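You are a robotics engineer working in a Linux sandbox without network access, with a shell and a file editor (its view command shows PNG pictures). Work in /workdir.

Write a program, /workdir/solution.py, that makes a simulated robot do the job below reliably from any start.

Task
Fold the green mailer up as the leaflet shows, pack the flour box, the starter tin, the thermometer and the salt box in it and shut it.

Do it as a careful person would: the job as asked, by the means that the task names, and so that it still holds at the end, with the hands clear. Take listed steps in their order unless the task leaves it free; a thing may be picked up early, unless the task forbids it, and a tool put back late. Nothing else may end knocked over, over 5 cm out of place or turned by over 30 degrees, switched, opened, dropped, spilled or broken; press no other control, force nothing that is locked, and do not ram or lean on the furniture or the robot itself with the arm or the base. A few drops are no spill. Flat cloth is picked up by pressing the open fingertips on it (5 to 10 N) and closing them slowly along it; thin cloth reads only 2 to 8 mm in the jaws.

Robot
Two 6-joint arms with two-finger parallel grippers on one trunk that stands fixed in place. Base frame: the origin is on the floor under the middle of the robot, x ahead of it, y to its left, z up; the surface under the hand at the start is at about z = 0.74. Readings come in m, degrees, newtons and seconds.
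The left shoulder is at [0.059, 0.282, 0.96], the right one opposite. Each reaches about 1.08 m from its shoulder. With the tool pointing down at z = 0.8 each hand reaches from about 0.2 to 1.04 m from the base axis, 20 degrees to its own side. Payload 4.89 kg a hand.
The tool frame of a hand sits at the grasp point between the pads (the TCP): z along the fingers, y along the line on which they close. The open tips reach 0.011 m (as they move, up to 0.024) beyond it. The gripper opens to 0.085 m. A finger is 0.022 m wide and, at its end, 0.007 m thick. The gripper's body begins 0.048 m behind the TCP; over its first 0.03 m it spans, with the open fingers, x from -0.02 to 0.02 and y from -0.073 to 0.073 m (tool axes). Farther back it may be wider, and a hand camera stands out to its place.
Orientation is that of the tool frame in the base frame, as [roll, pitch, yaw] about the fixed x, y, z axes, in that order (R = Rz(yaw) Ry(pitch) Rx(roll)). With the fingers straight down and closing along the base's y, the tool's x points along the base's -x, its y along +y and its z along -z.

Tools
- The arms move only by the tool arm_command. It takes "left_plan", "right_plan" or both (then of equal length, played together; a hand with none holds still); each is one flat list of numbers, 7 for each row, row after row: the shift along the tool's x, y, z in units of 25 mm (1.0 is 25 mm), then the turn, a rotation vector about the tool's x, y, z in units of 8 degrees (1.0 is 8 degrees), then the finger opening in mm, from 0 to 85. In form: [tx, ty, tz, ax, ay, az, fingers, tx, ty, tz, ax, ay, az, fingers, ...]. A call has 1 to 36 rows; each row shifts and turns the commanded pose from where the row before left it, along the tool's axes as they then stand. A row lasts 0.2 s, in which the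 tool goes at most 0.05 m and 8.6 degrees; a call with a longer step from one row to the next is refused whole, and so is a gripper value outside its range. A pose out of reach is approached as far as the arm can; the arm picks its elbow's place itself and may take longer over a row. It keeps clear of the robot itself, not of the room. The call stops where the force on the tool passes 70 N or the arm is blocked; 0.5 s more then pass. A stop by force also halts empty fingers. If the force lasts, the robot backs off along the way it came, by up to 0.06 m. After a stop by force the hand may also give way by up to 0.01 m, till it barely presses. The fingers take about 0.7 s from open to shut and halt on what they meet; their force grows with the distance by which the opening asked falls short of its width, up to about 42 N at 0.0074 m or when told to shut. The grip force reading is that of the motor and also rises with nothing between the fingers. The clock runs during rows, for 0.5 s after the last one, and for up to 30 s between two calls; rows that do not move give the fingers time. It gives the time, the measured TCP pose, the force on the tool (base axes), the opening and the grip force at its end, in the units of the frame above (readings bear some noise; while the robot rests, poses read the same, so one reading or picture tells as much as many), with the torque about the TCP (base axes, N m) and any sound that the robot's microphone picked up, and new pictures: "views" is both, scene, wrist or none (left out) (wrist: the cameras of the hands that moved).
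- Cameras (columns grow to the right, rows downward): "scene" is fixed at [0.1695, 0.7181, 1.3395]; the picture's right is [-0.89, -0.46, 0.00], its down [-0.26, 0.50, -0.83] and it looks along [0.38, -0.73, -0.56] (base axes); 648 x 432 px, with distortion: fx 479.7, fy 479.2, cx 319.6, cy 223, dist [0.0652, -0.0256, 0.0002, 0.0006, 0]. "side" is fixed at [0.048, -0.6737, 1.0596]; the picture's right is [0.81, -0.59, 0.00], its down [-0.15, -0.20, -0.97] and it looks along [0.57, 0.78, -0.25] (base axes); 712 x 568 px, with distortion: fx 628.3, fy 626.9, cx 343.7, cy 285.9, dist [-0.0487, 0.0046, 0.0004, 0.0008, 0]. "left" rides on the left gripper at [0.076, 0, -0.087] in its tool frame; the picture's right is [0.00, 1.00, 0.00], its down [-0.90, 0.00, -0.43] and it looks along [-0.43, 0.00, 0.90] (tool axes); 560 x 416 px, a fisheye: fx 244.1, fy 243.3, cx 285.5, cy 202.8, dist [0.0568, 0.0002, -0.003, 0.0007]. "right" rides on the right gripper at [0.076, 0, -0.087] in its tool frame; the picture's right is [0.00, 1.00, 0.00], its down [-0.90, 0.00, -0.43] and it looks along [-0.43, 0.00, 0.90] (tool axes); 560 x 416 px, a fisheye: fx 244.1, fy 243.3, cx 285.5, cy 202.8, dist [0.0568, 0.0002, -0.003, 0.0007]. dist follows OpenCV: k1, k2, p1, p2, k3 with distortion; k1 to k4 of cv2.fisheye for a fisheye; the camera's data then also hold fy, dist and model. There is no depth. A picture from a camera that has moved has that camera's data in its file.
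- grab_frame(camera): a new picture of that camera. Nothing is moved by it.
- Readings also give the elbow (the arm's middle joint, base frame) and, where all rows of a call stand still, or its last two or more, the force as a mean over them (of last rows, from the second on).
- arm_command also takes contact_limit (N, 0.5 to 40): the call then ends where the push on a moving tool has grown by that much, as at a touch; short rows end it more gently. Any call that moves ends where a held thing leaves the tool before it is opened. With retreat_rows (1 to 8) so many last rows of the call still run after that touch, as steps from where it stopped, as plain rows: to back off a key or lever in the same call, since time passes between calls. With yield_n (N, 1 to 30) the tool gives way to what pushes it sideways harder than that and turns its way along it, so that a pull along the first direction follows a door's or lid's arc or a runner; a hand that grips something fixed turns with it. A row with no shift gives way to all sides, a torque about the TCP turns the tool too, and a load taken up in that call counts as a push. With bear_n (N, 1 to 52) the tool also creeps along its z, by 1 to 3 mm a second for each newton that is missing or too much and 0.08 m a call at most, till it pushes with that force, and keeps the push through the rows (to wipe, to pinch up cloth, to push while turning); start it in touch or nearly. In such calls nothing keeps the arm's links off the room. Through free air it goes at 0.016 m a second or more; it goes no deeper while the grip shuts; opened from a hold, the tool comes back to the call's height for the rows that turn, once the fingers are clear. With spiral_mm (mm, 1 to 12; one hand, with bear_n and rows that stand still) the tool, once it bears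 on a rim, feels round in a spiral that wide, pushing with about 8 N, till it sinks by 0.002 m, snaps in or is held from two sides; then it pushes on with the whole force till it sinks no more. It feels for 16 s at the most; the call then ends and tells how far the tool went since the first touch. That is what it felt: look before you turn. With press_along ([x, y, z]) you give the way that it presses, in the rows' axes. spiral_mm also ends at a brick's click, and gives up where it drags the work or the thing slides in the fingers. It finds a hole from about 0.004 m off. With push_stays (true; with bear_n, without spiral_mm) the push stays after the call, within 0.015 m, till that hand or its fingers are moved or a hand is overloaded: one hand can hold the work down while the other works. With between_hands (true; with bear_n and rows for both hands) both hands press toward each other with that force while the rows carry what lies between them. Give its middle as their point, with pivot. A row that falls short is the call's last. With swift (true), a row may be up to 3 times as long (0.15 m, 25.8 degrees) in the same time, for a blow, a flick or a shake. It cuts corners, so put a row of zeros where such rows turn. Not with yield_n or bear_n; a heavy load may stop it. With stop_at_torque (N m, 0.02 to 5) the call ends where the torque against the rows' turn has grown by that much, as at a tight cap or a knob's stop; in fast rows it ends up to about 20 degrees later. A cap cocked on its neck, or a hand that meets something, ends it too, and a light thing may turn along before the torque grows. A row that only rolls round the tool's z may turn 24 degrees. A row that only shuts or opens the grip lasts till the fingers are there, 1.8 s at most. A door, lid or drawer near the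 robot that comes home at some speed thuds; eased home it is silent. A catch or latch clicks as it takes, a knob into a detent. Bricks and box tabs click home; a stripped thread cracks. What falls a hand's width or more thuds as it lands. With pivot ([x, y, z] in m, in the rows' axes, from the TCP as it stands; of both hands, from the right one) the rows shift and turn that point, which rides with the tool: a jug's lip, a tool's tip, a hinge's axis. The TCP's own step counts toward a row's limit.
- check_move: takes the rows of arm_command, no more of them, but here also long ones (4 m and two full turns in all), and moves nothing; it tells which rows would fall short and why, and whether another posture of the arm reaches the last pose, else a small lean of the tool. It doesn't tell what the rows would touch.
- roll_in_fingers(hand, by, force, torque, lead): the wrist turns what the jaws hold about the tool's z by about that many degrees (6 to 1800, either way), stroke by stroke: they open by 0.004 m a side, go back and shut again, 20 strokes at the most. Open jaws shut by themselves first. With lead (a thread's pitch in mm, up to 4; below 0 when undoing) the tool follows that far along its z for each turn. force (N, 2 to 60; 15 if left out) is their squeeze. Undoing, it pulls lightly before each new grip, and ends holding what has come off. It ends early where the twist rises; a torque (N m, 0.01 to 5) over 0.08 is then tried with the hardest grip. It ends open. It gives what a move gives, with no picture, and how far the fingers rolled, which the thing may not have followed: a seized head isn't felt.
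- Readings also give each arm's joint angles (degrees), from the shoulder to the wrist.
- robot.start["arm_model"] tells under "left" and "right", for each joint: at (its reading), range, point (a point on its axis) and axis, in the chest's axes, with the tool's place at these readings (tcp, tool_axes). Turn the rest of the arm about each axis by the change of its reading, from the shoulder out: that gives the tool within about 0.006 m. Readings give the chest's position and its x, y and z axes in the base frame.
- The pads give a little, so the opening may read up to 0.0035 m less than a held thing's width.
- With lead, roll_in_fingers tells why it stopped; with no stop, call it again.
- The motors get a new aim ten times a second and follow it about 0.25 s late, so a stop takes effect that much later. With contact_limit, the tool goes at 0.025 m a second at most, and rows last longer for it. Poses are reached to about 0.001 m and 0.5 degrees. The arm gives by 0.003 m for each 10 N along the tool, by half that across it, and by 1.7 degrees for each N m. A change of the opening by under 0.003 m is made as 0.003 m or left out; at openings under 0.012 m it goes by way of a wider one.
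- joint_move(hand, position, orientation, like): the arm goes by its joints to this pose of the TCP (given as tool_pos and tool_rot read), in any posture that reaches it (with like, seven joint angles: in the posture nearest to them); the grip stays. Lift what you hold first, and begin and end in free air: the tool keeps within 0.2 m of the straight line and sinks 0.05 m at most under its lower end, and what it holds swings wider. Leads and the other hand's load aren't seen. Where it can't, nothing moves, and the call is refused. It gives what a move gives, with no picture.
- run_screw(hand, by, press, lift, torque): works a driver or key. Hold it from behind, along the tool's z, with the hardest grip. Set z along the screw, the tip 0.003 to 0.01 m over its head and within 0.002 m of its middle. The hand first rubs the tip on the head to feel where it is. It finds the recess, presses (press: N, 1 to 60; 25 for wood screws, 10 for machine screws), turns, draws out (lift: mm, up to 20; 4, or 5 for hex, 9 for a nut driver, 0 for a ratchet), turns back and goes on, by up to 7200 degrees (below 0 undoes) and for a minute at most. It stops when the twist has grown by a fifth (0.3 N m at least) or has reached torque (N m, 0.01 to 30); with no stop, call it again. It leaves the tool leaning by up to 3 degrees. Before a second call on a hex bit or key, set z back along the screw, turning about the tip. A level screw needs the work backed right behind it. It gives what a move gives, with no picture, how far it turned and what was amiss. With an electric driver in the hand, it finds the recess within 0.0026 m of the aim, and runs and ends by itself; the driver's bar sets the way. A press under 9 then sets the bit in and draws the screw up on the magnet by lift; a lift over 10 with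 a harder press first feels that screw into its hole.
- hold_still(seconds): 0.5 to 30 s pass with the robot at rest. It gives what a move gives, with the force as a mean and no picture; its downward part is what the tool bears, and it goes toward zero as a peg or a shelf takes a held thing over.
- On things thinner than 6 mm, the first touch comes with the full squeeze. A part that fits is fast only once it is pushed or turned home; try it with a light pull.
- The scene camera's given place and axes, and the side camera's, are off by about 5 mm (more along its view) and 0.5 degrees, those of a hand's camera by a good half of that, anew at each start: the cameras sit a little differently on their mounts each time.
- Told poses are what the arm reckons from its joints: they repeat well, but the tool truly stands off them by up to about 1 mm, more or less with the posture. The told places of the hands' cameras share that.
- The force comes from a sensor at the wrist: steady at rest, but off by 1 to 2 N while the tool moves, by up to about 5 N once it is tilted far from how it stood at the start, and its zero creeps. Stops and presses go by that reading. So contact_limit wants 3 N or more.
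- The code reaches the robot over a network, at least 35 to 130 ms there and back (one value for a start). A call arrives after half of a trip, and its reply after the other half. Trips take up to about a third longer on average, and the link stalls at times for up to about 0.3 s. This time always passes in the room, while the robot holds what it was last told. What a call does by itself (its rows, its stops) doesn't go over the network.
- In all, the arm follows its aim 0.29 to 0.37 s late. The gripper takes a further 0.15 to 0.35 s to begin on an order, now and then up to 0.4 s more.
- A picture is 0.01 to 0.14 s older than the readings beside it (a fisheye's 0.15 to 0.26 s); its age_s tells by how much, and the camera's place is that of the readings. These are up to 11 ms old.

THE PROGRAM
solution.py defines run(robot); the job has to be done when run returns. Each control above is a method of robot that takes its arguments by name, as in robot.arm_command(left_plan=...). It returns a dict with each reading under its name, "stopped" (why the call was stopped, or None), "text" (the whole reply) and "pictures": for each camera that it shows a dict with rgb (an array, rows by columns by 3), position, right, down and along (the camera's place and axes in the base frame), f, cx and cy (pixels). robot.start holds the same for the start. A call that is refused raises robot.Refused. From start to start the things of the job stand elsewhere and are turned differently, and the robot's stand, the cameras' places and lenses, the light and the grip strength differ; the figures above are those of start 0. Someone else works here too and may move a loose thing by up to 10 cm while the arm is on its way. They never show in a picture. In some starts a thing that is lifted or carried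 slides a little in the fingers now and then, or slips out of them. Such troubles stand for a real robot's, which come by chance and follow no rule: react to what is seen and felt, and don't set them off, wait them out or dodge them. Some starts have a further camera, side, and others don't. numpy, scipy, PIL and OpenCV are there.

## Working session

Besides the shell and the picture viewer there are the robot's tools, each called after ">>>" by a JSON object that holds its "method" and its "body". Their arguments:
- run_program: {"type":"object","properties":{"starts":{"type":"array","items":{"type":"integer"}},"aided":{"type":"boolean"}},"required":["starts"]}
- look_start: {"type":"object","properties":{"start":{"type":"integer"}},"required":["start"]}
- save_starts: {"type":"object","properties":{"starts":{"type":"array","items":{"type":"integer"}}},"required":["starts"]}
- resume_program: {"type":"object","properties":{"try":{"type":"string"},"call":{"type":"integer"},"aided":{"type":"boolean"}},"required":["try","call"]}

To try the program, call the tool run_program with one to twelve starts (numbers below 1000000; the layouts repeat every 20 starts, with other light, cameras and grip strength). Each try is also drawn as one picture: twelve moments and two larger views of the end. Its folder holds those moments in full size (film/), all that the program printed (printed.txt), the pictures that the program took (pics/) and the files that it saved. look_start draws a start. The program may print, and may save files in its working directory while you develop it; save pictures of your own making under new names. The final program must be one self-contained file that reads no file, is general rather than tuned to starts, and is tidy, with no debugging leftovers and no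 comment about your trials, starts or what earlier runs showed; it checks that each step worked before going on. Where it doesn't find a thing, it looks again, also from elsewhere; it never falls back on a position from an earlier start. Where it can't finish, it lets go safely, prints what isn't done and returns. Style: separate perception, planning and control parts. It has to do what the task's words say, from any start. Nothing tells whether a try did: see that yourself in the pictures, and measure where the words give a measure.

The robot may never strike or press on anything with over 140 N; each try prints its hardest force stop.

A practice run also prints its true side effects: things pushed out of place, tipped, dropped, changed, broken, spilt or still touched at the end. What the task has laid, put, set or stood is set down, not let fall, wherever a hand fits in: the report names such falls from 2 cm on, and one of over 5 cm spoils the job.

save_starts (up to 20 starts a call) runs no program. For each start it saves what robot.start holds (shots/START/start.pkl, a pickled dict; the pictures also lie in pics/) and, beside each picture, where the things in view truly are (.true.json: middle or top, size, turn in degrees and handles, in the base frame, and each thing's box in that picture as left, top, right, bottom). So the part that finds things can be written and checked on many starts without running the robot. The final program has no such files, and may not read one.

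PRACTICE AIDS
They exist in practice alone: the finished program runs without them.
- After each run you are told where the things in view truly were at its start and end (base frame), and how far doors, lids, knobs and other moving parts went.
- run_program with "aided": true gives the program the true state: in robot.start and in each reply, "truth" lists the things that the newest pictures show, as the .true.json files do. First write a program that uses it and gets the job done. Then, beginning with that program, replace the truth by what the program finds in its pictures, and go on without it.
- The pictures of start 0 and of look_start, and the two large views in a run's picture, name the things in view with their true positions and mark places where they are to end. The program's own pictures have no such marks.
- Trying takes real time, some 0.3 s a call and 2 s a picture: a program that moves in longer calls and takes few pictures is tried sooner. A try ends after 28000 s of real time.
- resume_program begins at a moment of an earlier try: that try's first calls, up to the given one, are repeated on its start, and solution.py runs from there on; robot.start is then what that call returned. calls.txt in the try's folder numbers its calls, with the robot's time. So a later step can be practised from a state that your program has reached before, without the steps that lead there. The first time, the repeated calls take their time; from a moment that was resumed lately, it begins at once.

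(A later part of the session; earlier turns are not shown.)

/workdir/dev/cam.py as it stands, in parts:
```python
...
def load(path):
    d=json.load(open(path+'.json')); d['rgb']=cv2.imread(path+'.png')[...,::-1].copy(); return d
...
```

```bash
cd /workdir; wc -l dev/*.py; cat dev/geo.py
```

```text
   24 dev/cam.py
   89 dev/core.py
   34 dev/fake.py
  147 dev/geo.py
   40 dev/kin.py
    9 dev/lay.py
   11 dev/m.py
   14 dev/sheet.py
  127 dev/steps.py
  495 total
import numpy as np, cv2
from scipy.spatial.transform import Rotation as Rot

HANDS = ('left', 'right')
HAND = {1: 'left', -1: 'right'}
UP = np.array([0.0, 0.0, 1.0])


def V(*values):
    return np.array(values, float)


def unit(v):
    return np.asarray(v, float) / np.linalg.norm(v)


def sin(degrees):
    return np.sin(np.radians(degrees))


def cos(degrees):
    return np.cos(np.radians(degrees))


def turn(*vector):
    """Rotation matrix of a rotation vector in degrees."""
    return cv2.Rodrigues(np.radians(V(*vector)))[0]


def attitude(spin=0, lean_x=0, lean_y=0):
    """Fingers down, spun about the vertical, then with the wrist leaning toward +x and +y."""
    return turn(-lean_y, lean_x, 0) @ turn(0, 0, spin) @ np.diag([-1.0, 1.0, -1.0])


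def tip_length(gap):
    """How far the fingertips reach beyond the TCP at this opening."""
    return np.sqrt(57.5 ** 2 - (gap / 2 - 6) ** 2) - 33


def tip_at(point, R, gap, x=0, y=0):
    """Pose (TCP, rotation, opening) that puts the point (x, y) of the fingertips' plane at `point`."""
    return np.asarray(point, float) - R @ V(x, y, tip_length(gap)), R, gap


def shifted(pose, x=0, y=0, z=0):
    return pose[0] + V(x, y, z), pose[1], pose[2]


def outline_points(polygon, spacing):
    polygon = np.asarray(polygon, float)
    return np.vstack([np.linspace(a, b, int(np.linalg.norm(b - a) / spacing) + 2)[:-1]
                      for a, b in zip(polygon, np.roll(polygon, -1, 0))])


def finger_points(gap, side):
    """Surface points of one finger and its links in the tool frame."""
    g, z = gap / 2, tip_length(gap)
    knuckle = np.interp(gap, [0, 85], [61, 73])
    parts = [(11, 1.5, [(g, z), (g + 7, z), (g + 7, z - 6), (g + 14, z - 12), (g + 14, z - 37), (g, z - 37)]),
             (14, 4, [(g, z - 37), (g + 14, z - 30), (g + 31, z - 48), (knuckle, -62), (knuckle - 5, -80), (35, -85)]),
             (19, 4, [(g + 2, z - 42), (g + 12, z - 42), (19, -77), (7, -77)])]
    return np.vstack([np.c_[np.full(len(p), x), side * p[:, 0], p[:, 1]]
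                      for half, spacing, polygon in parts for p in [outline_points(polygon, spacing)]
                      for x in (-half, 0, half)])


def body_points():
    """Surface points of the gripper's body, the wrist and the camera in the tool frame."""
    ring = np.array([(cos(a), sin(a)) for a in range(0, 360, 15)])
    shells = [(28, -66), (38, -78)] + [(40, z) for z in range(-90, -150, -12)] + [(45, z) for z in range(-150, -300, -15)]
    camera = [(x, y, z) for x in (45, 70, 95) for y in (-22, 0, 22) for z in (-80, -100, -120)]
    plug = [(-65, y, z) for y in (-15, 15) for z in (-75, -105)]
    return np.vstack([np.c_[r * ring, np.full(len(ring), z)] for r, z in shells] + [camera, plug])


BODY = body_points()


def hand_points(pose):
    p, R, gap = pose
    return p + np.vstack([finger_points(gap, 1), finger_points(gap, -1), BODY]) @ R.T


CARD = 3.0


def mailer_panels():
    """name: (parent, point of the crease, direction away from the crease, outline), as the blank lies flat."""
    def box(x0, x1, y0, y1):
        return [(x0, y0), (x1, y0), (x1, y1), (x0, y1)]
    notch = [(-112.5 + 10 * sin(a), 10 * cos(a)) for a in range(0, 181, 30)]
    tuck = [(217.5, 79.5)] + [(249 + 20 * sin(a), 59.5 + 20 * cos(a)) for a in range(0, 91, 15)]
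    ear = [(58, 92), (58, 137.5), (62, 141.5), (94.5, 141.5), (108, 116), (109.7, 92)]
    wing = [(115, 82.5), (117, 98), (124, 108), (135, 118), (147, 126), (159, 133), (193, 133), (210.8, 82.5)]
    panels = {
        'base': (None, None, None, box(-54.3, 54.3, -94, 94)),
        'front': ('base', (-54.3, 0), (-1, 0), [(-54.3, -92), (-54.3, 92), (-112.5, 92)] + notch + [(-112.5, -92)]),
        'back': ('base', (54.3, 0), (1, 0), box(54.3, 112.5, -92, 92)),
        'lid': ('back', (112.5, 0), (1, 0), box(112.5, 217.5, -84.5, 84.5)),
        'tuck': ('lid', (217.5, 0), (1, 0), tuck + [(x, -y) for x, y in tuck[::-1]])}
    for side, tag in HAND.items():
        for name, parent, y, outline in (
                ('front ear', 'front', 92, [(-x, y) for x, y in ear]),
                ('back ear', 'back', 92, ear),
                ('wing', 'lid', 82.5, wing),
                ('outer', 'base', 94, box(-55.8, 55.8, 94, 152.7)),
                ('top', tag + ' outer', 151.2, box(-51.5, 51.5, 151.2, 158.7)),
                ('inner', tag + ' top', 158.7, [(-51.3, 158.7), (51.3, 158.7), (48.7, 216), (-48.7, 216)])):
            panels[f'{tag} {name}'] = (parent, (0, side * y), (0, side), [(a, side * b) for a, b in outline])
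    return panels


PANELS = mailer_panels()


def panel_frame(name, angles):
    """(R, t) that takes a point of the flat blank on this panel to its place in the mailer's frame."""
    parent, crease, away, _ = PANELS[name]
    if parent is None:
        return np.eye(3), np.zeros(3)
    R, t = panel_frame(parent, angles)
    fold, crease = turn(*(V(away[1], -away[0], 0) * angles.get(name, 0))), V(*crease, CARD / 2)
    return R @ fold, t + R @ (crease - fold @ crease)


def on_panel(name, angles, flat):
    R, t = panel_frame(name, angles)
    return np.asarray(flat, float) @ R.T + t


def within(polygon, points):
    """Which of the 2-D points lie inside the polygon."""
    a = np.asarray(polygon, float)
    b = np.roll(a, -1, 0)
    x, y = points[:, :1], points[:, 1:2]
    crossing = (a[:, 1] > y) != (b[:, 1] > y)
    return (crossing & (x < a[:, 0] + (y - a[:, 1]) * (b[:, 0] - a[:, 0]) / (b[:, 1] - a[:, 1] + 1e-9))).sum(1) % 2 == 1


def behind(name, angles, spot, R, gap=0, side=0, extra=0):
    """Pose in which a finger (side 0: both), aimed at this spot of the flat blank, just touches the panel's outside."""
    Q, t = panel_frame(name, angles)
    pose = tip_at(Q @ V(*spot, 0) + t, R, gap, y=side * (gap / 2 + 3.5))
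    fingers = np.vstack([finger_points(gap, s) for s in ((side,) if side else (1, -1))])
    flat = (pose[0] + fingers @ R.T - t) @ Q
    depth = flat[within(PANELS[name][3], flat), 2]
    return pose[0] - Q[:, 2] * ((depth.max() if len(depth) else 0) - extra), R, gap
```

```bash
cd /workdir; cat dev/kin.py dev/core.py dev/steps.py dev/m.py
```

```text
class Arm:
    """Kinematics of one arm in the base frame, from the robot's own model."""

    def __init__(self, start, hand):
        model = start['arm_model'][hand]
        chest, axes = V(*start['chest position']) * 1000, np.array(start['chest axes'])
        used = [i for i, axis in enumerate(model['axis']) if np.any(axis)]
        self.used = used
        self.zero = np.array(model['at'])[used]
        self.range = np.array(model['range'])[used]
        self.points = chest + np.array(model['point'])[used] * 1000 @ axes
        self.axes = np.array(model['axis'])[used] @ axes
        self.tcp, self.tool = chest + V(*model['tcp']) * 1000 @ axes, (np.array(model['tool_axes']) @ axes).T

    def forward(self, joints):
        """TCP, tool rotation, and each joint's point and axis."""
        R, t, points, axes = np.eye(3), np.zeros(3), [], []
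        for point, axis, angle in zip(self.points, self.axes, joints - self.zero):
            points.append(R @ point + t)
            axes.append(R @ axis)
            step = turn(*(axis * angle))
            R, t = R @ step, t + R @ (point - step @ point)
        return R @ self.tcp + t, R @ self.tool, np.array(points), np.array(axes)

    def solve(self, p, R, joints):
        """Joint angles near `joints` that reach the pose, or None."""
        joints = np.array(joints, float)
        for _ in range(60):
            q, Q, points, axes = self.forward(joints)
            error = np.r_[p - q, 300 * cv2.Rodrigues(R @ Q.T)[0].ravel()]
            if np.linalg.norm(error) < 1:
                return joints
            J = np.vstack([np.cross(axes, q - points).T, 300 * axes.T])
            step = np.degrees(np.linalg.solve(J.T @ J + 25 * np.eye(6), J.T @ error))
            joints += step * min(1, 15 / np.abs(step).max())
        return None

    def margin(self, joints):
        """Degrees left to the nearest joint limit."""
        return -1 if joints is None else min((joints - self.range[:, 0]).min(), (self.range[:, 1] - joints).min())
np.set_printoptions(precision=1, suppress=True, linewidth=170)
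att=attitude; at=tip_at
def up(P,dz): return shifted(P,z=dz)
SHORT={'front wall':'F','back wall':'B','lid':'L','tuck flap':'T','left front ear':'lfe','left back ear':'lbe','right front ear':'rfe','right back ear':'rbe','left outer wall':'lo','left wall top':'lt','left inner wall':'li','right outer wall':'ro','right wall top':'rt','right inner wall':'ri','left lid wing':'lw','right lid wing':'rw'}
class Fail(Exception): pass
class Bot:
    def __init__(s,robot):
        s.r=robot; s.last=robot.start; s.n=0
        s.o=V(0,0,740); s.Z=np.eye(3)
        s.grip={h:float(np.clip(robot.start[h+'_opening']*1000,0,85)) for h in HANDS}
        s.cmd={h:s.world(h) for h in HANDS}; s.truth={}; s.A={}; s.dz={h:.3 for h in HANDS}
    def call(s,name,**k):
        s.n+=1; rep=getattr(s.r,name)(**k)
        for t in rep.get('truth',[]) or []: s.truth[t['name']]=t
        if 'left_tool_pos' in rep: s.last=rep
        return rep
    def world(s,h): return np.array(s.last[h+'_tool_pos'])*1000,Rot.from_euler('xyz',s.last[h+'_tool_rot'],degrees=True).as_matrix()
    def loc(s,P): return s.Z.T@(P[0]-s.o),s.Z.T@P[1]
    def pose(s,h): return (*s.loc(s.world(h)),s.grip[h])
    def aim(s,h): return (*s.loc(s.cmd[h]),s.grip[h])
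    def force(s,h): return s.Z.T@np.array(s.last[h+'_contact_force'])
    def rows(s,h,poses):
        p,R=s.cmd[h]; out=[]
        for q,Q,g in poses:
            out+=list(R.T@(q-p)/25)+list(Rot.from_matrix(R.T@Q).as_rotvec(degrees=True)/8)+[float(g)]
            p,R=q,Q
        s.cmd[h]=(p,R)
        return [float(x) for x in out]
    def go(s,W,step=40,turn=8,**kw):
        W={h:(w if isinstance(w,list) else [w]) for h,w in W.items()}
        cur={h:s.cmd[h] for h in W}; seq={h:[] for h in W}
        for i in range(max(len(w) for w in W.values())):
            T={}
            for h,w in W.items():
                p,R,g=w[min(i,len(w)-1)]; p=s.o+s.Z@p; R=s.Z@R; s.grip[h]=g
                T[h]=(p,R,Rot.from_matrix(cur[h][1].T@R).as_rotvec())
            n=max(1,max(int(np.ceil(max(np.linalg.norm(T[h][0]-cur[h][0])/step,np.degrees(np.linalg.norm(T[h][2]))/turn))) for h in W))
            for h in W:
                for k in range(1,n+1):
                    seq[h].append((cur[h][0]+(T[h][0]-cur[h][0])*k/n,cur[h][1]@Rot.from_rotvec(T[h][2]*k/n).as_matrix(),s.grip[h]))
                cur[h]=T[h][:2]
        a=0
        while a<len(next(iter(seq.values()))):
            want=dict(s.cmd)
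            s.call('arm_command',**{h+'_plan':s.rows(h,seq[h][a:a+36]) for h in seq},**kw)
            extra=[l for l in s.last['text'].split('\n') if not l.startswith(('left_','right_','chest','time_s','left joints','right joints','stopped','stops so far'))]
            if extra: print(f'[{s.n}] NOTE',[e[:300] for e in extra])
            if 'out of reach' in s.last['text']: raise Fail('reach')
            why=s.last['stopped']
            if why:
                s.cmd={h:s.world(h) for h in HANDS}
                if 'left the tool' in why:
                    row=int(why.split('row ')[1].split()[0]); print(f'[{s.n}] left-the-tool at row',row); a+=row-1; n=len(next(iter(seq.values())))
                    for h in HANDS: seq.setdefault(h,[(*want[h],s.grip[h])]*n)
                    for h in HANDS:
                        p,R=s.cmd[h]; q,Q,g=seq[h][a]; w=Rot.from_matrix(R.T@Q).as_rotvec()
                        seq[h]=[(p+(q-p)*k/3,R@Rot.from_rotvec(w*k/3).as_matrix(),g) for k in (1,2)]+seq[h][a:]
                    a=0; continue
                if 'contact_limit' not in kw: print(f'[{s.n}] STOPPED',why[:150]); raise Fail('stop')
                break
            a+=36
        for h in W:
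            e=np.linalg.norm(s.world(h)[0]-s.cmd[h][0])
            if e>5+.5*np.linalg.norm(s.force(h)): print('OFF',h,s.world(h)[0]-s.cmd[h][0],s.force(h))
        return s.last
    def rest(s,t=.5): s.call('hold_still',seconds=t)
    def grab(s,cam): return s.call('grab_frame',camera=cam)['pictures'][cam]
    def brief(s,h,tag=''):
        print(' ',tag,h[0],'p',s.pose(h)[0],'err',s.pose(h)[0]-s.aim(h)[0],'F',s.force(h),f"g {s.last[h+'_opening']*1000:.1f}")
    def see(s,tag='',cams=('side','scene'),frame=False):
        s.truth={}
        for c in cams: s.grab(c)
        T=s.truth; m=T.get('green mailer')
        A={v:T['green mailer '+k]['now'] for k,v in SHORT.items() if 'green mailer '+k in T}; s.A.update(A)
        txt=''
        if m:
            piv={'front wall':(-54.3,0),'back wall':(54.3,0),'left outer wall':(0,94),'right outer wall':(0,-94)}
            P=[(V(0,0),m['centre'])]+[(V(*q),T['green mailer '+k]['pivot']) for k,q in piv.items() if 'green mailer '+k in T]
            a=np.array([complex(*p[0]) for p in P]); w=np.array([complex(*p[1][:2])*1000 for p in P])
            y0=np.exp(1j*np.radians(m['yaw']+90)); y0*=np.sign(y0.real); r=np.sum((w-w.mean())*np.conj(a-a.mean()))+y0*12000; r/=abs(r)
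            o=(w-a*r).mean(); o=V(o.real,o.imag,740); Z=turn(0,0,np.degrees(np.angle(r)))
            txt=f"| d {(s.Z.T@(o-s.o))[:2]} {Rot.from_matrix(s.Z.T@Z).as_rotvec(degrees=True)[2]:.1f} z {m['centre'][2]} tilt {m['tilt']}"
            if frame: s.o,s.Z=o,Z
        print(f'[{s.n}] t{s.last["time_s"]:.0f} {tag}:',' '.join(f'{k}={v:.{int(abs(v)<10)}f}' for k,v in A.items() if abs(v)>1.5 or k in 'FBL'),txt)
        return A
def run(robot):
    b=Bot(robot)
    try: main(b)
    except Fail as e: print('FAIL',e); b.see('fail')
DEBUG=0
def park(b,sides=(1,-1)):
    b.go({HAND[s]:[up(b.aim(HAND[s]),max(0,150-b.aim(HAND[s])[0][2])),(V(-30,s*250,200),att(),b.grip[HAND[s]])] for s in sides})
def hold(b,h,P,depth=13.5):
    b.go({h:[up(P,90),up(P,10)]})
    b.go({h:up(P,-8)},contact_limit=4)
    z=b.pose(h)[0][2]
    b.go({h:(V(P[0][0],P[0][1],z-depth)+b.Z.T@V(-.15*depth,0,0),P[1],P[2])},step=2); b.brief(h,f'hold dz={z-P[0][2]:.1f}')
def unhold(b,h,dz=90):
    P=b.aim(h); b.go({h:up(P,12)},step=4); b.go({h:up(P,dz)})
class Flap:
    """edge: flat point on the free edge where the second finger bears; bends: share of elastic bend per crease"""
    def __init__(f,panel,crease,edge,out,spread,bends,push,lean):
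        f.panel=panel; f.crease=crease; f.edge=V(*edge,0); f.out=V(*out,0); f.spread=V(*spread,0); f.bends=bends; f.push=push; f.lean=lean
    def angles(f,a): return {f.crease:a,**{k:v*min(a/14,1) for k,v in f.bends.items()}}
    def at(f,a):
        R,t=panel_frame(f.panel,f.angles(a)); d=R@f.out
        return R@f.edge+t,np.degrees(np.arctan2(d[2],d@f.out))
def front_flap(s): return Flap('front','front',(-112.5,32*s),(-1,0),(0,-64*s),{},11,30)
def lid_flap(s): return Flap('tuck','back',(220,79.5*s),(0,s),(30,0),{'lid':9},4.5,40)
def side_flap(s): n=HAND[s]; return Flap(n+' inner',n+' outer',(-32,217.5*s),(0,s),(64,0),{n+' top':7,n+' inner':7},5,30)
def tips(f,spin,point,finger,yaw,roll,lean=0,height=0):
    """pose with the outer corner of the first (+1) or second (-1) finger at point, height above its tip;
    the first finger leads by yaw mm and is higher by roll mm"""
    D=np.linalg.norm(f.spread); u=f.spread/D; R0=att(spin)
    R=turn(*(np.cross(u,-f.out)*np.degrees(yaw/D)))@turn(*(np.cross(u,UP)*np.degrees(np.arcsin(roll/D))))@att(spin,*(f.out[:2]*lean))
    P=at(point,R,D-14,x=11*np.sign(R0[:,0]@-f.out),y=finger*D/2*np.sign(R0[:,1]@u))
    return P[0]+R[:,2]*height,R,P[2]
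def touch_table(b,h,f,spin):
    P=tips(f,spin,f.edge+f.out*7,-1,0,0)
    b.go({h:[up(P,70),up(P,8)]}); b.go({h:up(P,-6)},contact_limit=4)
    b.dz[h]=b.pose(h)[0][2]-P[0][2]; print('  dz',round(b.dz[h],2),b.force(h))
    b.go({h:up(P,8)})
def scoop(b,h,f,spin,top,rise=8.5):
    dz=b.dz[h]; yaw=np.linalg.norm(f.spread)*.03+2; A0=f.edge+f.spread
    K=lambda e:tips(f,spin,A0+f.out*e+UP*(dz-.7),1,yaw,-1.2)
    b.go({h:[up(K(7),70),up(K(7),8)]}); b.go({h:K(7)},step=4); b.rest(); F0=b.force(h); b.brief(h,'down')
    e=-f.push/2.5
    for i in range(6):
        b.go({h:K(e)},step=3)
        N=(b.force(h)-F0)@f.out
        if N>f.push-.7: break
        e-=max((f.push+.2-N)/2,.7)
    b.brief(h,f'edge e={e:.1f} N={N:.1f}')
    cp=f.push/2.3; sh=e+cp
    A=np.arange(0,80,.25); Ez=[f.at(a)[0][2] for a in A]; ang=lambda z:np.interp(z,Ez,A)
    def first(z):
        R,t=panel_frame(f.panel,f.angles(ang(z))); return R@A0+t+f.out*e+UP*dz
    lift=first(rise)[2]-dz-.8
    W=[tips(f,spin,first(z),1,yaw,first(z)[2]-dz-.8) for z in np.linspace(0,rise,5)[1:]]+[tips(f,spin,first(rise),1,0,lift)]
    m0=rise-.8
    def arc(a):
        E,t=f.at(a); z=E[2] if a<60 else 200
        th=np.interp(z,[rise,rise+20],[0,f.lean]); m=np.interp(z,[25,60],[m0,12]); n=max(t,90-th); k=np.interp(z,[rise+8,rise+24],[1,0])
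        way=lambda t:f.out*cos(t)+UP*sin(t)
        return tips(f,spin,E+f.out*sh+UP*dz-m*(way(n)-way(90-th))-np.interp(t+th,[50,90],[cp,0])*way(t),-1,-yaw*k,lift*k,th,m)
    W+=[arc(ang(rise))]; W2=[arc(ang(z)) for z in np.linspace(rise,min(40,f.at(top)[0][2]),10)[1:]]
    if DEBUG:
        for w in (W[:1],W[1:2],W[2:4],W[4:5],W[5:],W2[:3],W2[3:6]):
            b.go({h:w}); b.rest(); print('   F',b.force(h)-F0,'err',b.pose(h)[0]-b.aim(h)[0],end=''); b.see('',('scene',))
    else: b.go({h:W+W2}); b.brief(h,'40mm')
    if top>ang(40)+1: b.go({h:[arc(a) for a in np.linspace(ang(40),top,int((top-ang(40))/4)+2)[1:]]}); b.brief(h,'top')
    return arc
def back_off(P,d): return (P[0]-P[1][:,2]*d,P[1],P[2])
def side_hold(b,s,x,y,gap,lean=25,lx=0): hold(b,HAND[s],at(V(x,y*s,3),att(-90*s,0,s*lean),gap,x=11))
def front1(b,s=1,top=75):
    A,B=HAND[s],HAND[-s]; f=front_flap(s)
    touch_table(b,B,f,0)
    hold(b,A,at(V(12,0,3),att(0,22),85,x=-11))
    arc=scoop(b,B,f,0,top)
    b.go({B:[arc(a) for a in np.arange(top,39,-10)]}); P=b.aim(B); b.go({B:[shifted(P,-15,0,10),shifted(P,-30,-s*40,90),(V(-60,-s*250,200),att(),P[2])]})
    unhold(b,A); park(b); b.see('front1',frame=True)
def lid(b,s=1,top=95):
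    B,A=HAND[s],HAND[-s]; f=lid_flap(s)
    touch_table(b,B,f,-90*s)
    hold(b,A,at(V(-10,-35*s,3),att(0,-15),85,x=11))
    arc=scoop(b,B,f,-90*s,top); b.see('up',('side',))
    b.go({B:[arc(a) for a in np.arange(top,44,-8)]}); P=b.aim(B); b.go({B:[shifted(P,0,40*s,20),shifted(P,-60,120*s,60)]})
    unhold(b,A); park(b); b.see('lid',frame=True)
def back(b,s=1,a0=50,top=152):
    B,A=HAND[s],HAND[-s]
    side_hold(b,-s,0,185,80,30)
    def P(a,r):
        name='back' if r<58 else 'lid' if r<163 else 'tuck'
        return behind(name,{'back':a,'lid':np.interp(r,[58,200],[0,9])*min(max(a-a0,0)/30,1)},(54.3+r,45*s),att(0,np.interp(a,[40,100,150],[10,20,0]),15*s),0,extra=2*(r<100))
    W=[P(a,np.interp(a,[85,118],[203,48])) for a in np.arange(a0-12,top+.1,3)]
    Q=shifted(W[0],15,0,0)
    b.go({B:[shifted(Q,0,130*s,30),shifted(Q,0,90*s,0),Q]}); b.see('ready',('side',))
    b.go({B:W[:27]}); b.brief(B,'118'); b.see('118',('side',))
    b.go({B:W[27:]}); b.rest(2); b.brief(B,'over'); b.see('over',('side',))
    b.go({B:[behind('back',{'back':a},(54.3+48,45*s),att(0,np.interp(a,[70,100,150],[45,30,0]),15*s),0) for a in np.arange(top,74,-7)]})
    P=b.aim(B); b.go({B:[shifted(P,30,0,20),shifted(P,30,220*s,60),(V(-30,s*250,200),att(),0)]})
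    b.see('back')
def front2(b,s=1,a0=36,top=156):
    B=HAND[s]
    P=lambda a:behind('front',{'front':a},(-54.3-47,30*s),att(0,-25,10*s),0,extra=2)
    Q=shifted(P(a0-8),-10)
    b.go({B:[up(Q,100),Q]})
    b.go({B:[P(a) for a in np.arange(a0-8,top+.1,5)]}); b.rest(2); b.brief(B,'over'); b.see('over',('side',))
    b.go({B:[P(a) for a in np.arange(top,69,-10)]}); b.go({B:shifted(b.aim(B),-20,20*s,90)}); b.see('front2')
def ears(b,s=1,top=142,wall=80):
    B=HAND[s]
    for w,k in (('back',1),('front',-1)):
        n=f'{B} {w} ear'
        P=lambda e:behind(n,{w:wall,n:e},(k*78,s*np.interp(e,[50,100],[133,128])),att(-90*s,np.interp(e,[40,100],[0,-15]) if k>0 else 0,s*(40 if k>0 else 15)),0)
        Q=P(-35)
        b.go({B:[shifted(Q,0,60*s,110),shifted(Q,0,30*s,30),Q]})
        b.go({B:[P(e) for e in np.arange(-35,top+.1,8)]+[P(top)]}); b.rest(1); b.brief(B,n); b.see('over',('side',))
        b.go({B:[P(e) for e in np.arange(top,59,-12)]}); b.go({B:back_off(shifted(b.aim(B),0,10*s),100)}); b.see(n)
def side1(b,s=1,top=92):
    B=HAND[s]; f=side_flap(s)
    arc=scoop(b,B,f,-90*s,top); b.see('up',('side',))
    b.go({B:[arc(a) for a in np.arange(top,39,-8)]}); P=b.aim(B); b.go({B:shifted(P,0,30*s,30)}); b.see('side1')
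def side2(b,s=1,a0=48):
    B=HAND[s]; R=att(); n=B+' inner'
    def P(h1,h2,h3,r,gap=42): return behind(n,{B+' outer':h1,B+' top':h2,n:h3},(0,s*(158.7+r)),R,gap,side=-s)
    Q=P(a0-12,0,0,46)
    b.go({B:[shifted(Q,0,15*s,40),Q]})
    b.go({B:[P(a,np.interp(a,[a0,90],[0,7]),np.interp(a,[a0,90],[0,7]),46) for a in np.arange(a0-12,90.1,6)]+[P(91,a,12,np.interp(a,[20,78],[46,36])) for a in np.arange(14,79,8)]})
    b.brief(B,'flat'); b.see('flat')
    def G(gap,z,off=1): return at(V(0,s*(95.5+off-gap/2),z),R,gap)
    b.go({B:[G(42,58),G(42,28)]},step=5); b.brief(B,'45'); b.see('45')
    W=[]
    for g,z in ((34,23),(26,20),(18,18)): W+=[G(g,z)]*3
    b.go({B:W}); b.brief(B,'18'); b.see('18')
    P=G(10.5,18,0); b.go({B:[P]*2+[(P[0],P[1],0)]*5}); b.brief(B,'shut'); b.see('shut')
    b.go({B:[(P[0],P[1],35)]*4}); b.go({B:(P[0]+V(0,0,110),P[1],35)}); b.see('side2')
def main(b):
    global DEBUG
    b.see('start',frame=True); s=1; DEBUG=1
    B,A=HAND[s],HAND[-s]; f=lid_flap(s)
    touch_table(b,B,f,-90*s)
    hold(b,A,at(V(-10,-35*s,3),att(0,-15),85,x=11))
    for dx in (0,-2,2,0):
        f=lid_flap(s); f.edge[0]+=dx
        arc=scoop(b,B,f,-90*s,9); b.see('up',('scene',)); DEBUG=0
        P=b.aim(B); b.go({B:[shifted(P,0,25*s,0),shifted(P,0,25*s,40)]})
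    unhold(b,A); park(b); b.see('lid',frame=True)
```

View /workdir/start0/pics/000_scene.png

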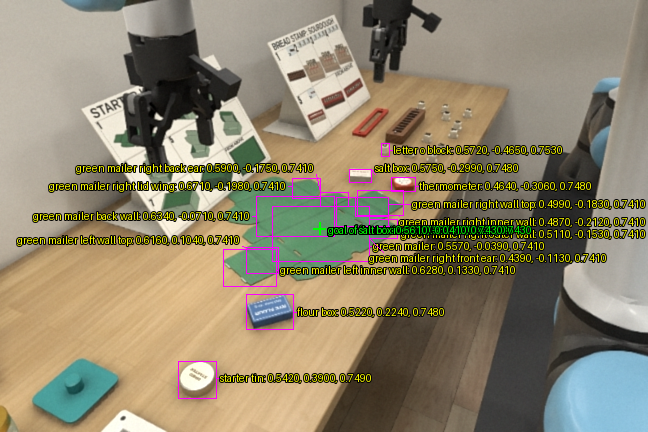

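```bash
cd /workdir; ls; ls tmp | head -50; ls runs; ls runs/016_start13/pics | head -40; cat dev/cam.py dev/sheet.py dev/lay.py dev/fake.py; cat mk
```

```text
dev
mk
old
pics
runs
shots
solution.py
start0
tmp
a.png
b.png
o.py
ov.py
t.py
002_start0
003_start13
004_start13
005_start13
006_start13
007_start13
008_start13
009_start8
010_start8
011_start8
012_start8
013_start8
014_start8
015_start8
016_start13
017_start8
018_start8
019_start13
020_start13
021_start8
022_start8
023_start8
024_start8
000_left.json
000_left.png
000_right.json
000_right.png
000_scene.json
000_scene.png
000_side.json
000_side.png
001_side.json
001_side.png
002_scene.json
002_scene.png
007_left.json
007_left.png
010_left.json
010_left.png
014_left.json
014_left.png
017_left.json
017_left.png
021_left.json
021_left.png
024_left.json
024_left.png
028_left.json
028_left.png
031_left.json
031_left.png
035_left.json
035_left.png
040_right.json
040_right.png
044_right.json
044_right.png
047_right.json
047_right.png
051_right.json
051_right.png
055_right.json
055_right.png
import numpy as np, cv2, json
def load(path):
    d=json.load(open(path+'.json')); d['rgb']=cv2.imread(path+'.png')[...,::-1].copy(); return d
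def project(c,P):
    P=np.asarray(P,float); Q=(P-np.array(c['position']))@np.array([c['right'],c['down'],c['along']]).T
    x,y,z=Q[...,0],Q[...,1],Q[...,2]; k=c['dist']
    if c['model']=='fisheye':
        r=np.hypot(x,y)+1e-12; t=np.arctan2(r,z); td=t*(1+k[0]*t**2+k[1]*t**4+k[2]*t**6+k[3]*t**8); u,v=x/r*td,y/r*td
    else:
        x,y=x/z,y/z; r2=x*x+y*y; s=1+k[0]*r2+k[1]*r2**2+k[4]*r2**3
        u=x*s+2*k[2]*x*y+k[3]*(r2+2*x*x); v=y*s+k[2]*(r2+2*y*y)+2*k[3]*x*y
    return np.stack([c['f']*u+c['cx'],c['fy']*v+c['cy']],-1)
def ortho(c,o,ex,ey,w,h,res):
    """image cols along ex, rows along ey, origin o at centre"""
    u,v=np.meshgrid((np.arange(w)-w/2)*res,(np.arange(h)-h/2)*res)
    P=np.asarray(o)+u[...,None]*np.asarray(ex)+v[...,None]*np.asarray(ey)
    m=project(c,P).astype(np.float32)
    return cv2.remap(c['rgb'],m[...,0],m[...,1],cv2.INTER_CUBIC)
def rays(c,uv):
    uv=np.asarray(uv,float).reshape(-1,1,2); K=np.array([[c['f'],0,c['cx']],[0,c['fy'],c['cy']],[0,0,1]])
    n=(cv2.fisheye.undistortPoints(uv,K,np.array(c['dist'],float)) if c['model']=='fisheye' else cv2.undistortPoints(uv,K,np.array(c['dist'],float))).reshape(-1,2)
    return np.c_[n,np.ones(len(n))]@np.array([c['right'],c['down'],c['along']])
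def onplane(c,uv,z):
    d=rays(c,uv); o=np.array(c['position']); return o+d*((z-o[2])/d[:,2])[:,None]
import sys,cv2,numpy as np,glob
# usage: sheet.py run cols scale name1 name2 ... (name[:x0,y0,x1,y1])
run=glob.glob(f'runs/{sys.argv[1]}*')[0]; cols=int(sys.argv[2]); Wd=int(sys.argv[3]); ims=[]
for n in sys.argv[4:]:
    crop=None
    if ':' in n: n,c=n.split(':'); crop=list(map(int,c.split(',')))
    for f in sorted(glob.glob(f'{run}/{n}.png') if '/' in n else glob.glob(f'{run}/pics/{n}.png')):
        im=cv2.imread(f)
        if crop: im=im[crop[1]:crop[3],crop[0]:crop[2]]
        im=cv2.resize(im,(Wd,int(Wd*im.shape[0]/im.shape[1])),interpolation=cv2.INTER_CUBIC if Wd>im.shape[1] else cv2.INTER_AREA)
        cv2.putText(im,f.split('/')[-1][:-4],(3,14),0,.5,(0,255,255),1); ims.append(im)
h=max(i.shape[0] for i in ims); ims=[np.pad(i,((0,h-i.shape[0]),(0,0),(0,0))) for i in ims]
while len(ims)%cols: ims.append(ims[0]*0)
cv2.imwrite('tmp/a.png',np.vstack([np.hstack(ims[i:i+cols]) for i in range(0,len(ims),cols)]))
import json,glob,pickle,numpy as np
def truth(n):
    T={}
    for f in glob.glob(f'shots/{n}/pics/*.true.json'):
        L=json.load(open(f))
        if isinstance(L,dict): L=L.get('things',[])
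        for x in L: T.setdefault(x['name'],x)
    return T
def start(n): return pickle.load(open(f'shots/{n}/start.pkl','rb'))
"""dry run of solution.py against a kinematic stand-in: reports IK margins and step sizes"""
import sys,importlib; sys.path.insert(0,'dev'); sys.path.insert(0,'.')
import numpy as np, lay, solution as S
from scipy.spatial.transform import Rotation as Rot
class Fake:
    class Refused(Exception): pass
    def __init__(s,n):
        s.start=lay.start(n); s.T=[t for t in lay.truth(n).values() if 'now' not in t]; s.arm={h:S.Arm(s.start,h) for h in S.HANDS}
        s.q={h:s.arm[h].zero for h in S.HANDS}; s.t=0; s.n=0; s.bad=[]
        s.P={h:(np.array(s.start[h+'_tool_pos'])*1000,Rot.from_euler('xyz',s.start[h+'_tool_rot'],degrees=True).as_matrix()) for h in S.HANDS}; s.g={h:85 for h in S.HANDS}
    def rep(s):
        s.n+=1; r=dict(text='time_s',stopped=None,time_s=s.t,truth=s.T,pictures=s.start['pictures'] | {'side':None})
        for h in S.HANDS: r.update({h+'_tool_pos':s.P[h][0]/1000,h+'_tool_rot':Rot.from_matrix(s.P[h][1]).as_euler('xyz',degrees=True),h+'_contact_force':[0,0,0],h+'_opening':s.g[h]/1000,h+'_gripper_force':0})
        return r
    def arm_command(s,**k):
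        for h in S.HANDS:
            for i,r in enumerate(np.reshape(k.get(h+'_plan',[]),(-1,7))):
                p,R=s.P[h]; s.P[h]=(p+R@r[:3]*25,R@S.turn(*r[3:6]*8)); s.g[h]=r[6]
                q=s.arm[h].solve(*s.P[h],s.q[h])
                if s.arm[h].margin(q)<4: s.bad.append((s.n+1,h[0]))
                z=S.hand_points((*s.P[h],r[6]))[:,2].min()-740
                if z<-3 and not (-17<z<-9) and 'contact_limit' not in k and len(k[h+'_plan'])>60: s.bad.append((s.n+1,h[0]+'z',int(z)))
                if q is not None: s.q[h]=q
        s.t+=.5+.2*max(len(k.get(h+'_plan',[])) for h in S.HANDS)/7
        return s.rep()
    def hold_still(s,seconds): s.t+=seconds; return s.rep()
    def grab_frame(s,camera): return s.rep()
if __name__=='__main__':
    import io,contextlib
    for n in (map(int,sys.argv[1:]) if sys.argv[1:] else range(20)):
        f=Fake(n); o=io.StringIO()
        with contextlib.redirect_stdout(o): S.run(f)
        if len(sys.argv)==2: print('\n'.join(l[:60] for l in o.getvalue().split('\n') if l.startswith(('[','FAIL'))))
        print(n,f't={f.t:.0f}',sorted(set(f.bad)))
#!/bin/sh
cd /workdir; cat dev/geo.py dev/kin.py dev/core.py dev/steps.py dev/m.py > solution.py; python3 -c "import solution"
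```

```bash
cd /workdir; python3 -c "
import json
d=json.load(open('shots/8/pics/000_scene.true.json')) if __import__('os').path.exists('shots/8/pics/000_scene.true.json') else None
import glob
print(glob.glob('shots/8/**',recursive=True))
if d:
  for t in (d if isinstance(d,list) else d.get('things',d)): print(t)
"
```

```text
['shots/8/', 'shots/8/start.pkl', 'shots/8/pics', 'shots/8/pics/000_scene.png', 'shots/8/pics/000_left.json', 'shots/8/pics/000_left.png', 'shots/8/pics/000_side.true.json', 'shots/8/pics/000_scene.json', 'shots/8/pics/000_scene.true.json', 'shots/8/pics/000_right.true.json', 'shots/8/pics/000_right.png', 'shots/8/pics/000_left.true.json', 'shots/8/pics/000_side.json', 'shots/8/pics/000_right.json', 'shots/8/pics/000_side.png']
{'name': 'green mailer', 'centre': [0.596, 0.07, 0.741], 'size': [0.186, 0.108, 0.003], 'yaw': -94.0, 'tilt': 0, 'foot_top_z': [0.74, 0.743], 'box': [289, 237, 379, 324]}
{'name': 'flour box', 'centre': [0.644, 0.379, 0.748], 'size': [0.07, 0.046, 0.017], 'yaw': 33.0, 'tilt': 0, 'foot_top_z': [0.74, 0.757], 'box': [205, 371, 246, 399]}
{'name': 'green mailer inside', 'top': [0.6, 0.069, 0.743], 'size': [0.142, 0.081], 'yaw': -94.0}
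{'name': 'starter tin', 'centre': [0.761, 0.351, 0.749], 'size': [0.051, 0.051, 0.018], 'yaw': -107.0, 'tilt': 0, 'foot_top_z': [0.74, 0.758]}
{'name': 'thermometer', 'centre': [0.61, -0.239, 0.748], 'size': [0.048, 0.048, 0.017], 'yaw': -54.0, 'tilt': 0, 'foot_top_z': [0.74, 0.757], 'box': [386, 175, 408, 193]}
{'name': 'salt box', 'centre': [0.779, -0.243, 0.748], 'size': [0.055, 0.038, 0.017], 'yaw': -149.0, 'tilt': 0, 'foot_top_z': [0.74, 0.757], 'box': [330, 148, 351, 163]}
{'name': 'green mailer left inner wall', 'centre': [0.609, 0.256, 0.741], 'handles': [[0.611, 0.277, 0.741]], 'moves': 'turns', 'axis': [1.0, -0.07, 0.0], 'pivot': [0.607, 0.227, 0.741], 'now': 0.0, 'shut_open': [90.0, 0.0], 'box': [253, 317, 309, 368]}
{'name': 'post cap', 'centre': [0.517, 0.504, 0.746], 'size': [0.018, 0.018, 0.013], 'yaw': -90.0, 'tilt': 0, 'foot_top_z': [0.74, 0.753]}
{'name': 'warmer lid', 'centre': [0.787, 0.53, 0.755], 'size': [0.086, 0.086, 0.03], 'yaw': -90.0, 'tilt': 0, 'foot_top_z': [0.74, 0.77]}
{'name': 'green mailer left wall top', 'centre': [0.607, 0.224, 0.741], 'moves': 'turns', 'axis': [1.0, -0.07, 0.0], 'pivot': [0.607, 0.221, 0.741], 'now': 0.0, 'shut_open': [90.0, 0.0], 'box': [271, 316, 311, 347]}
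{'name': 'top frame', 'centre': [0.642, 0.585, 0.744], 'size': [0.122, 0.122, 0.008], 'yaw': -90.0, 'tilt': 0, 'foot_top_z': [0.74, 0.748]}
{'name': 'post cap', 'centre': [0.517, 0.556, 0.746], 'size': [0.018, 0.018, 0.013], 'yaw': -90.0, 'tilt': 0, 'foot_top_z': [0.74, 0.753]}
{'name': 'green mailer left outer wall', 'centre': [0.605, 0.192, 0.741], 'moves': 'turns', 'axis': [1.0, -0.07, 0.0], 'pivot': [0.603, 0.163, 0.741], 'now': -0.0, 'shut_open': [90.0, 0.0], 'box': [271, 294, 329, 346]}
{'name': 'green mailer right inner wall', 'centre': [0.583, -0.116, 0.741], 'handles': [[0.582, -0.137, 0.741]], 'moves': 'turns', 'axis': [-1.0, 0.07, 0.0], 'pivot': [0.585, -0.088, 0.741], 'now': 0.0, 'shut_open': [90.0, 0.0], 'box': [358, 206, 405, 242]}
{'name': 'green mailer left back ear', 'centre': [0.685, 0.177, 0.741], 'handles': [[0.683, 0.196, 0.741]], 'moves': 'turns', 'axis': [1.0, -0.07, 0.0], 'pivot': [0.686, 0.154, 0.741], 'now': 0.0, 'shut_open': [90.0, 0.0], 'box': [268, 279, 289, 308]}
{'name': 'green mailer right wall top', 'centre': [0.585, -0.085, 0.741], 'moves': 'turns', 'axis': [-1.0, 0.07, 0.0], 'pivot': [0.586, -0.081, 0.741], 'now': 0.0, 'shut_open': [90.0, 0.0], 'box': [356, 220, 394, 243]}
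```

```bash
cd /workdir; python3 dev/sheet.py 016 2 560 007_left 021_left 035_left 047_right; cp tmp/a.png tmp/b.png; python3 dev/sheet.py 022 3 420 'film/*'; ls runs/022_start8 runs/022_start8/film; cat runs/022_start8/calls.txt | cut -c1-150 | head -40
```

```text
runs/022_start8:
calls.txt
film
film.png
pics
printed.txt
solution.py

runs/022_start8/film:
00_0s.png
01_0s.png
02_12s.png
03_18s.png
04_32s.png
05_37s.png
06_49s.png
07_54s.png
08_68s.png
09_74s.png
10_80s.png
11_80s.png
1 0.1 s grab_frame
2 0.1 s grab_frame
3 3.2 s arm_command
4 4.6 s arm_command
5 5.5 s arm_command
6 8.8 s arm_command
7 10.2 s arm_command
8 12.3 s arm_command
9 13.8 s arm_command
10 15.1 s arm_command
11 16.4 s hold_still
12 18.3 s arm_command
13 19.1 s arm_command
14 20.1 s arm_command
15 22.1 s arm_command
16 25.4 s arm_command
17 27.9 s arm_command
18 29.4 s arm_command
19 32.2 s arm_command
20 33.5 s arm_command
21 34.6 s arm_command
22 37.1 s arm_command
23 37.2 s grab_frame
24 37.2 s grab_frame
25 40.8 s arm_command
26 42.1 s arm_command
27 43.0 s arm_command
28 45.3 s arm_command
29 46.7 s arm_command
30 48.8 s arm_command
31 50.3 s arm_command
32 51.6 s arm_command
33 52.7 s hold_still
34 54.4 s arm_command
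35 55.3 s arm_command
36 56.2 s arm_command
37 59.5 s arm_command
38 62.8 s arm_command
39 68.0 s arm_command
40 68.0 s grab_frame
```

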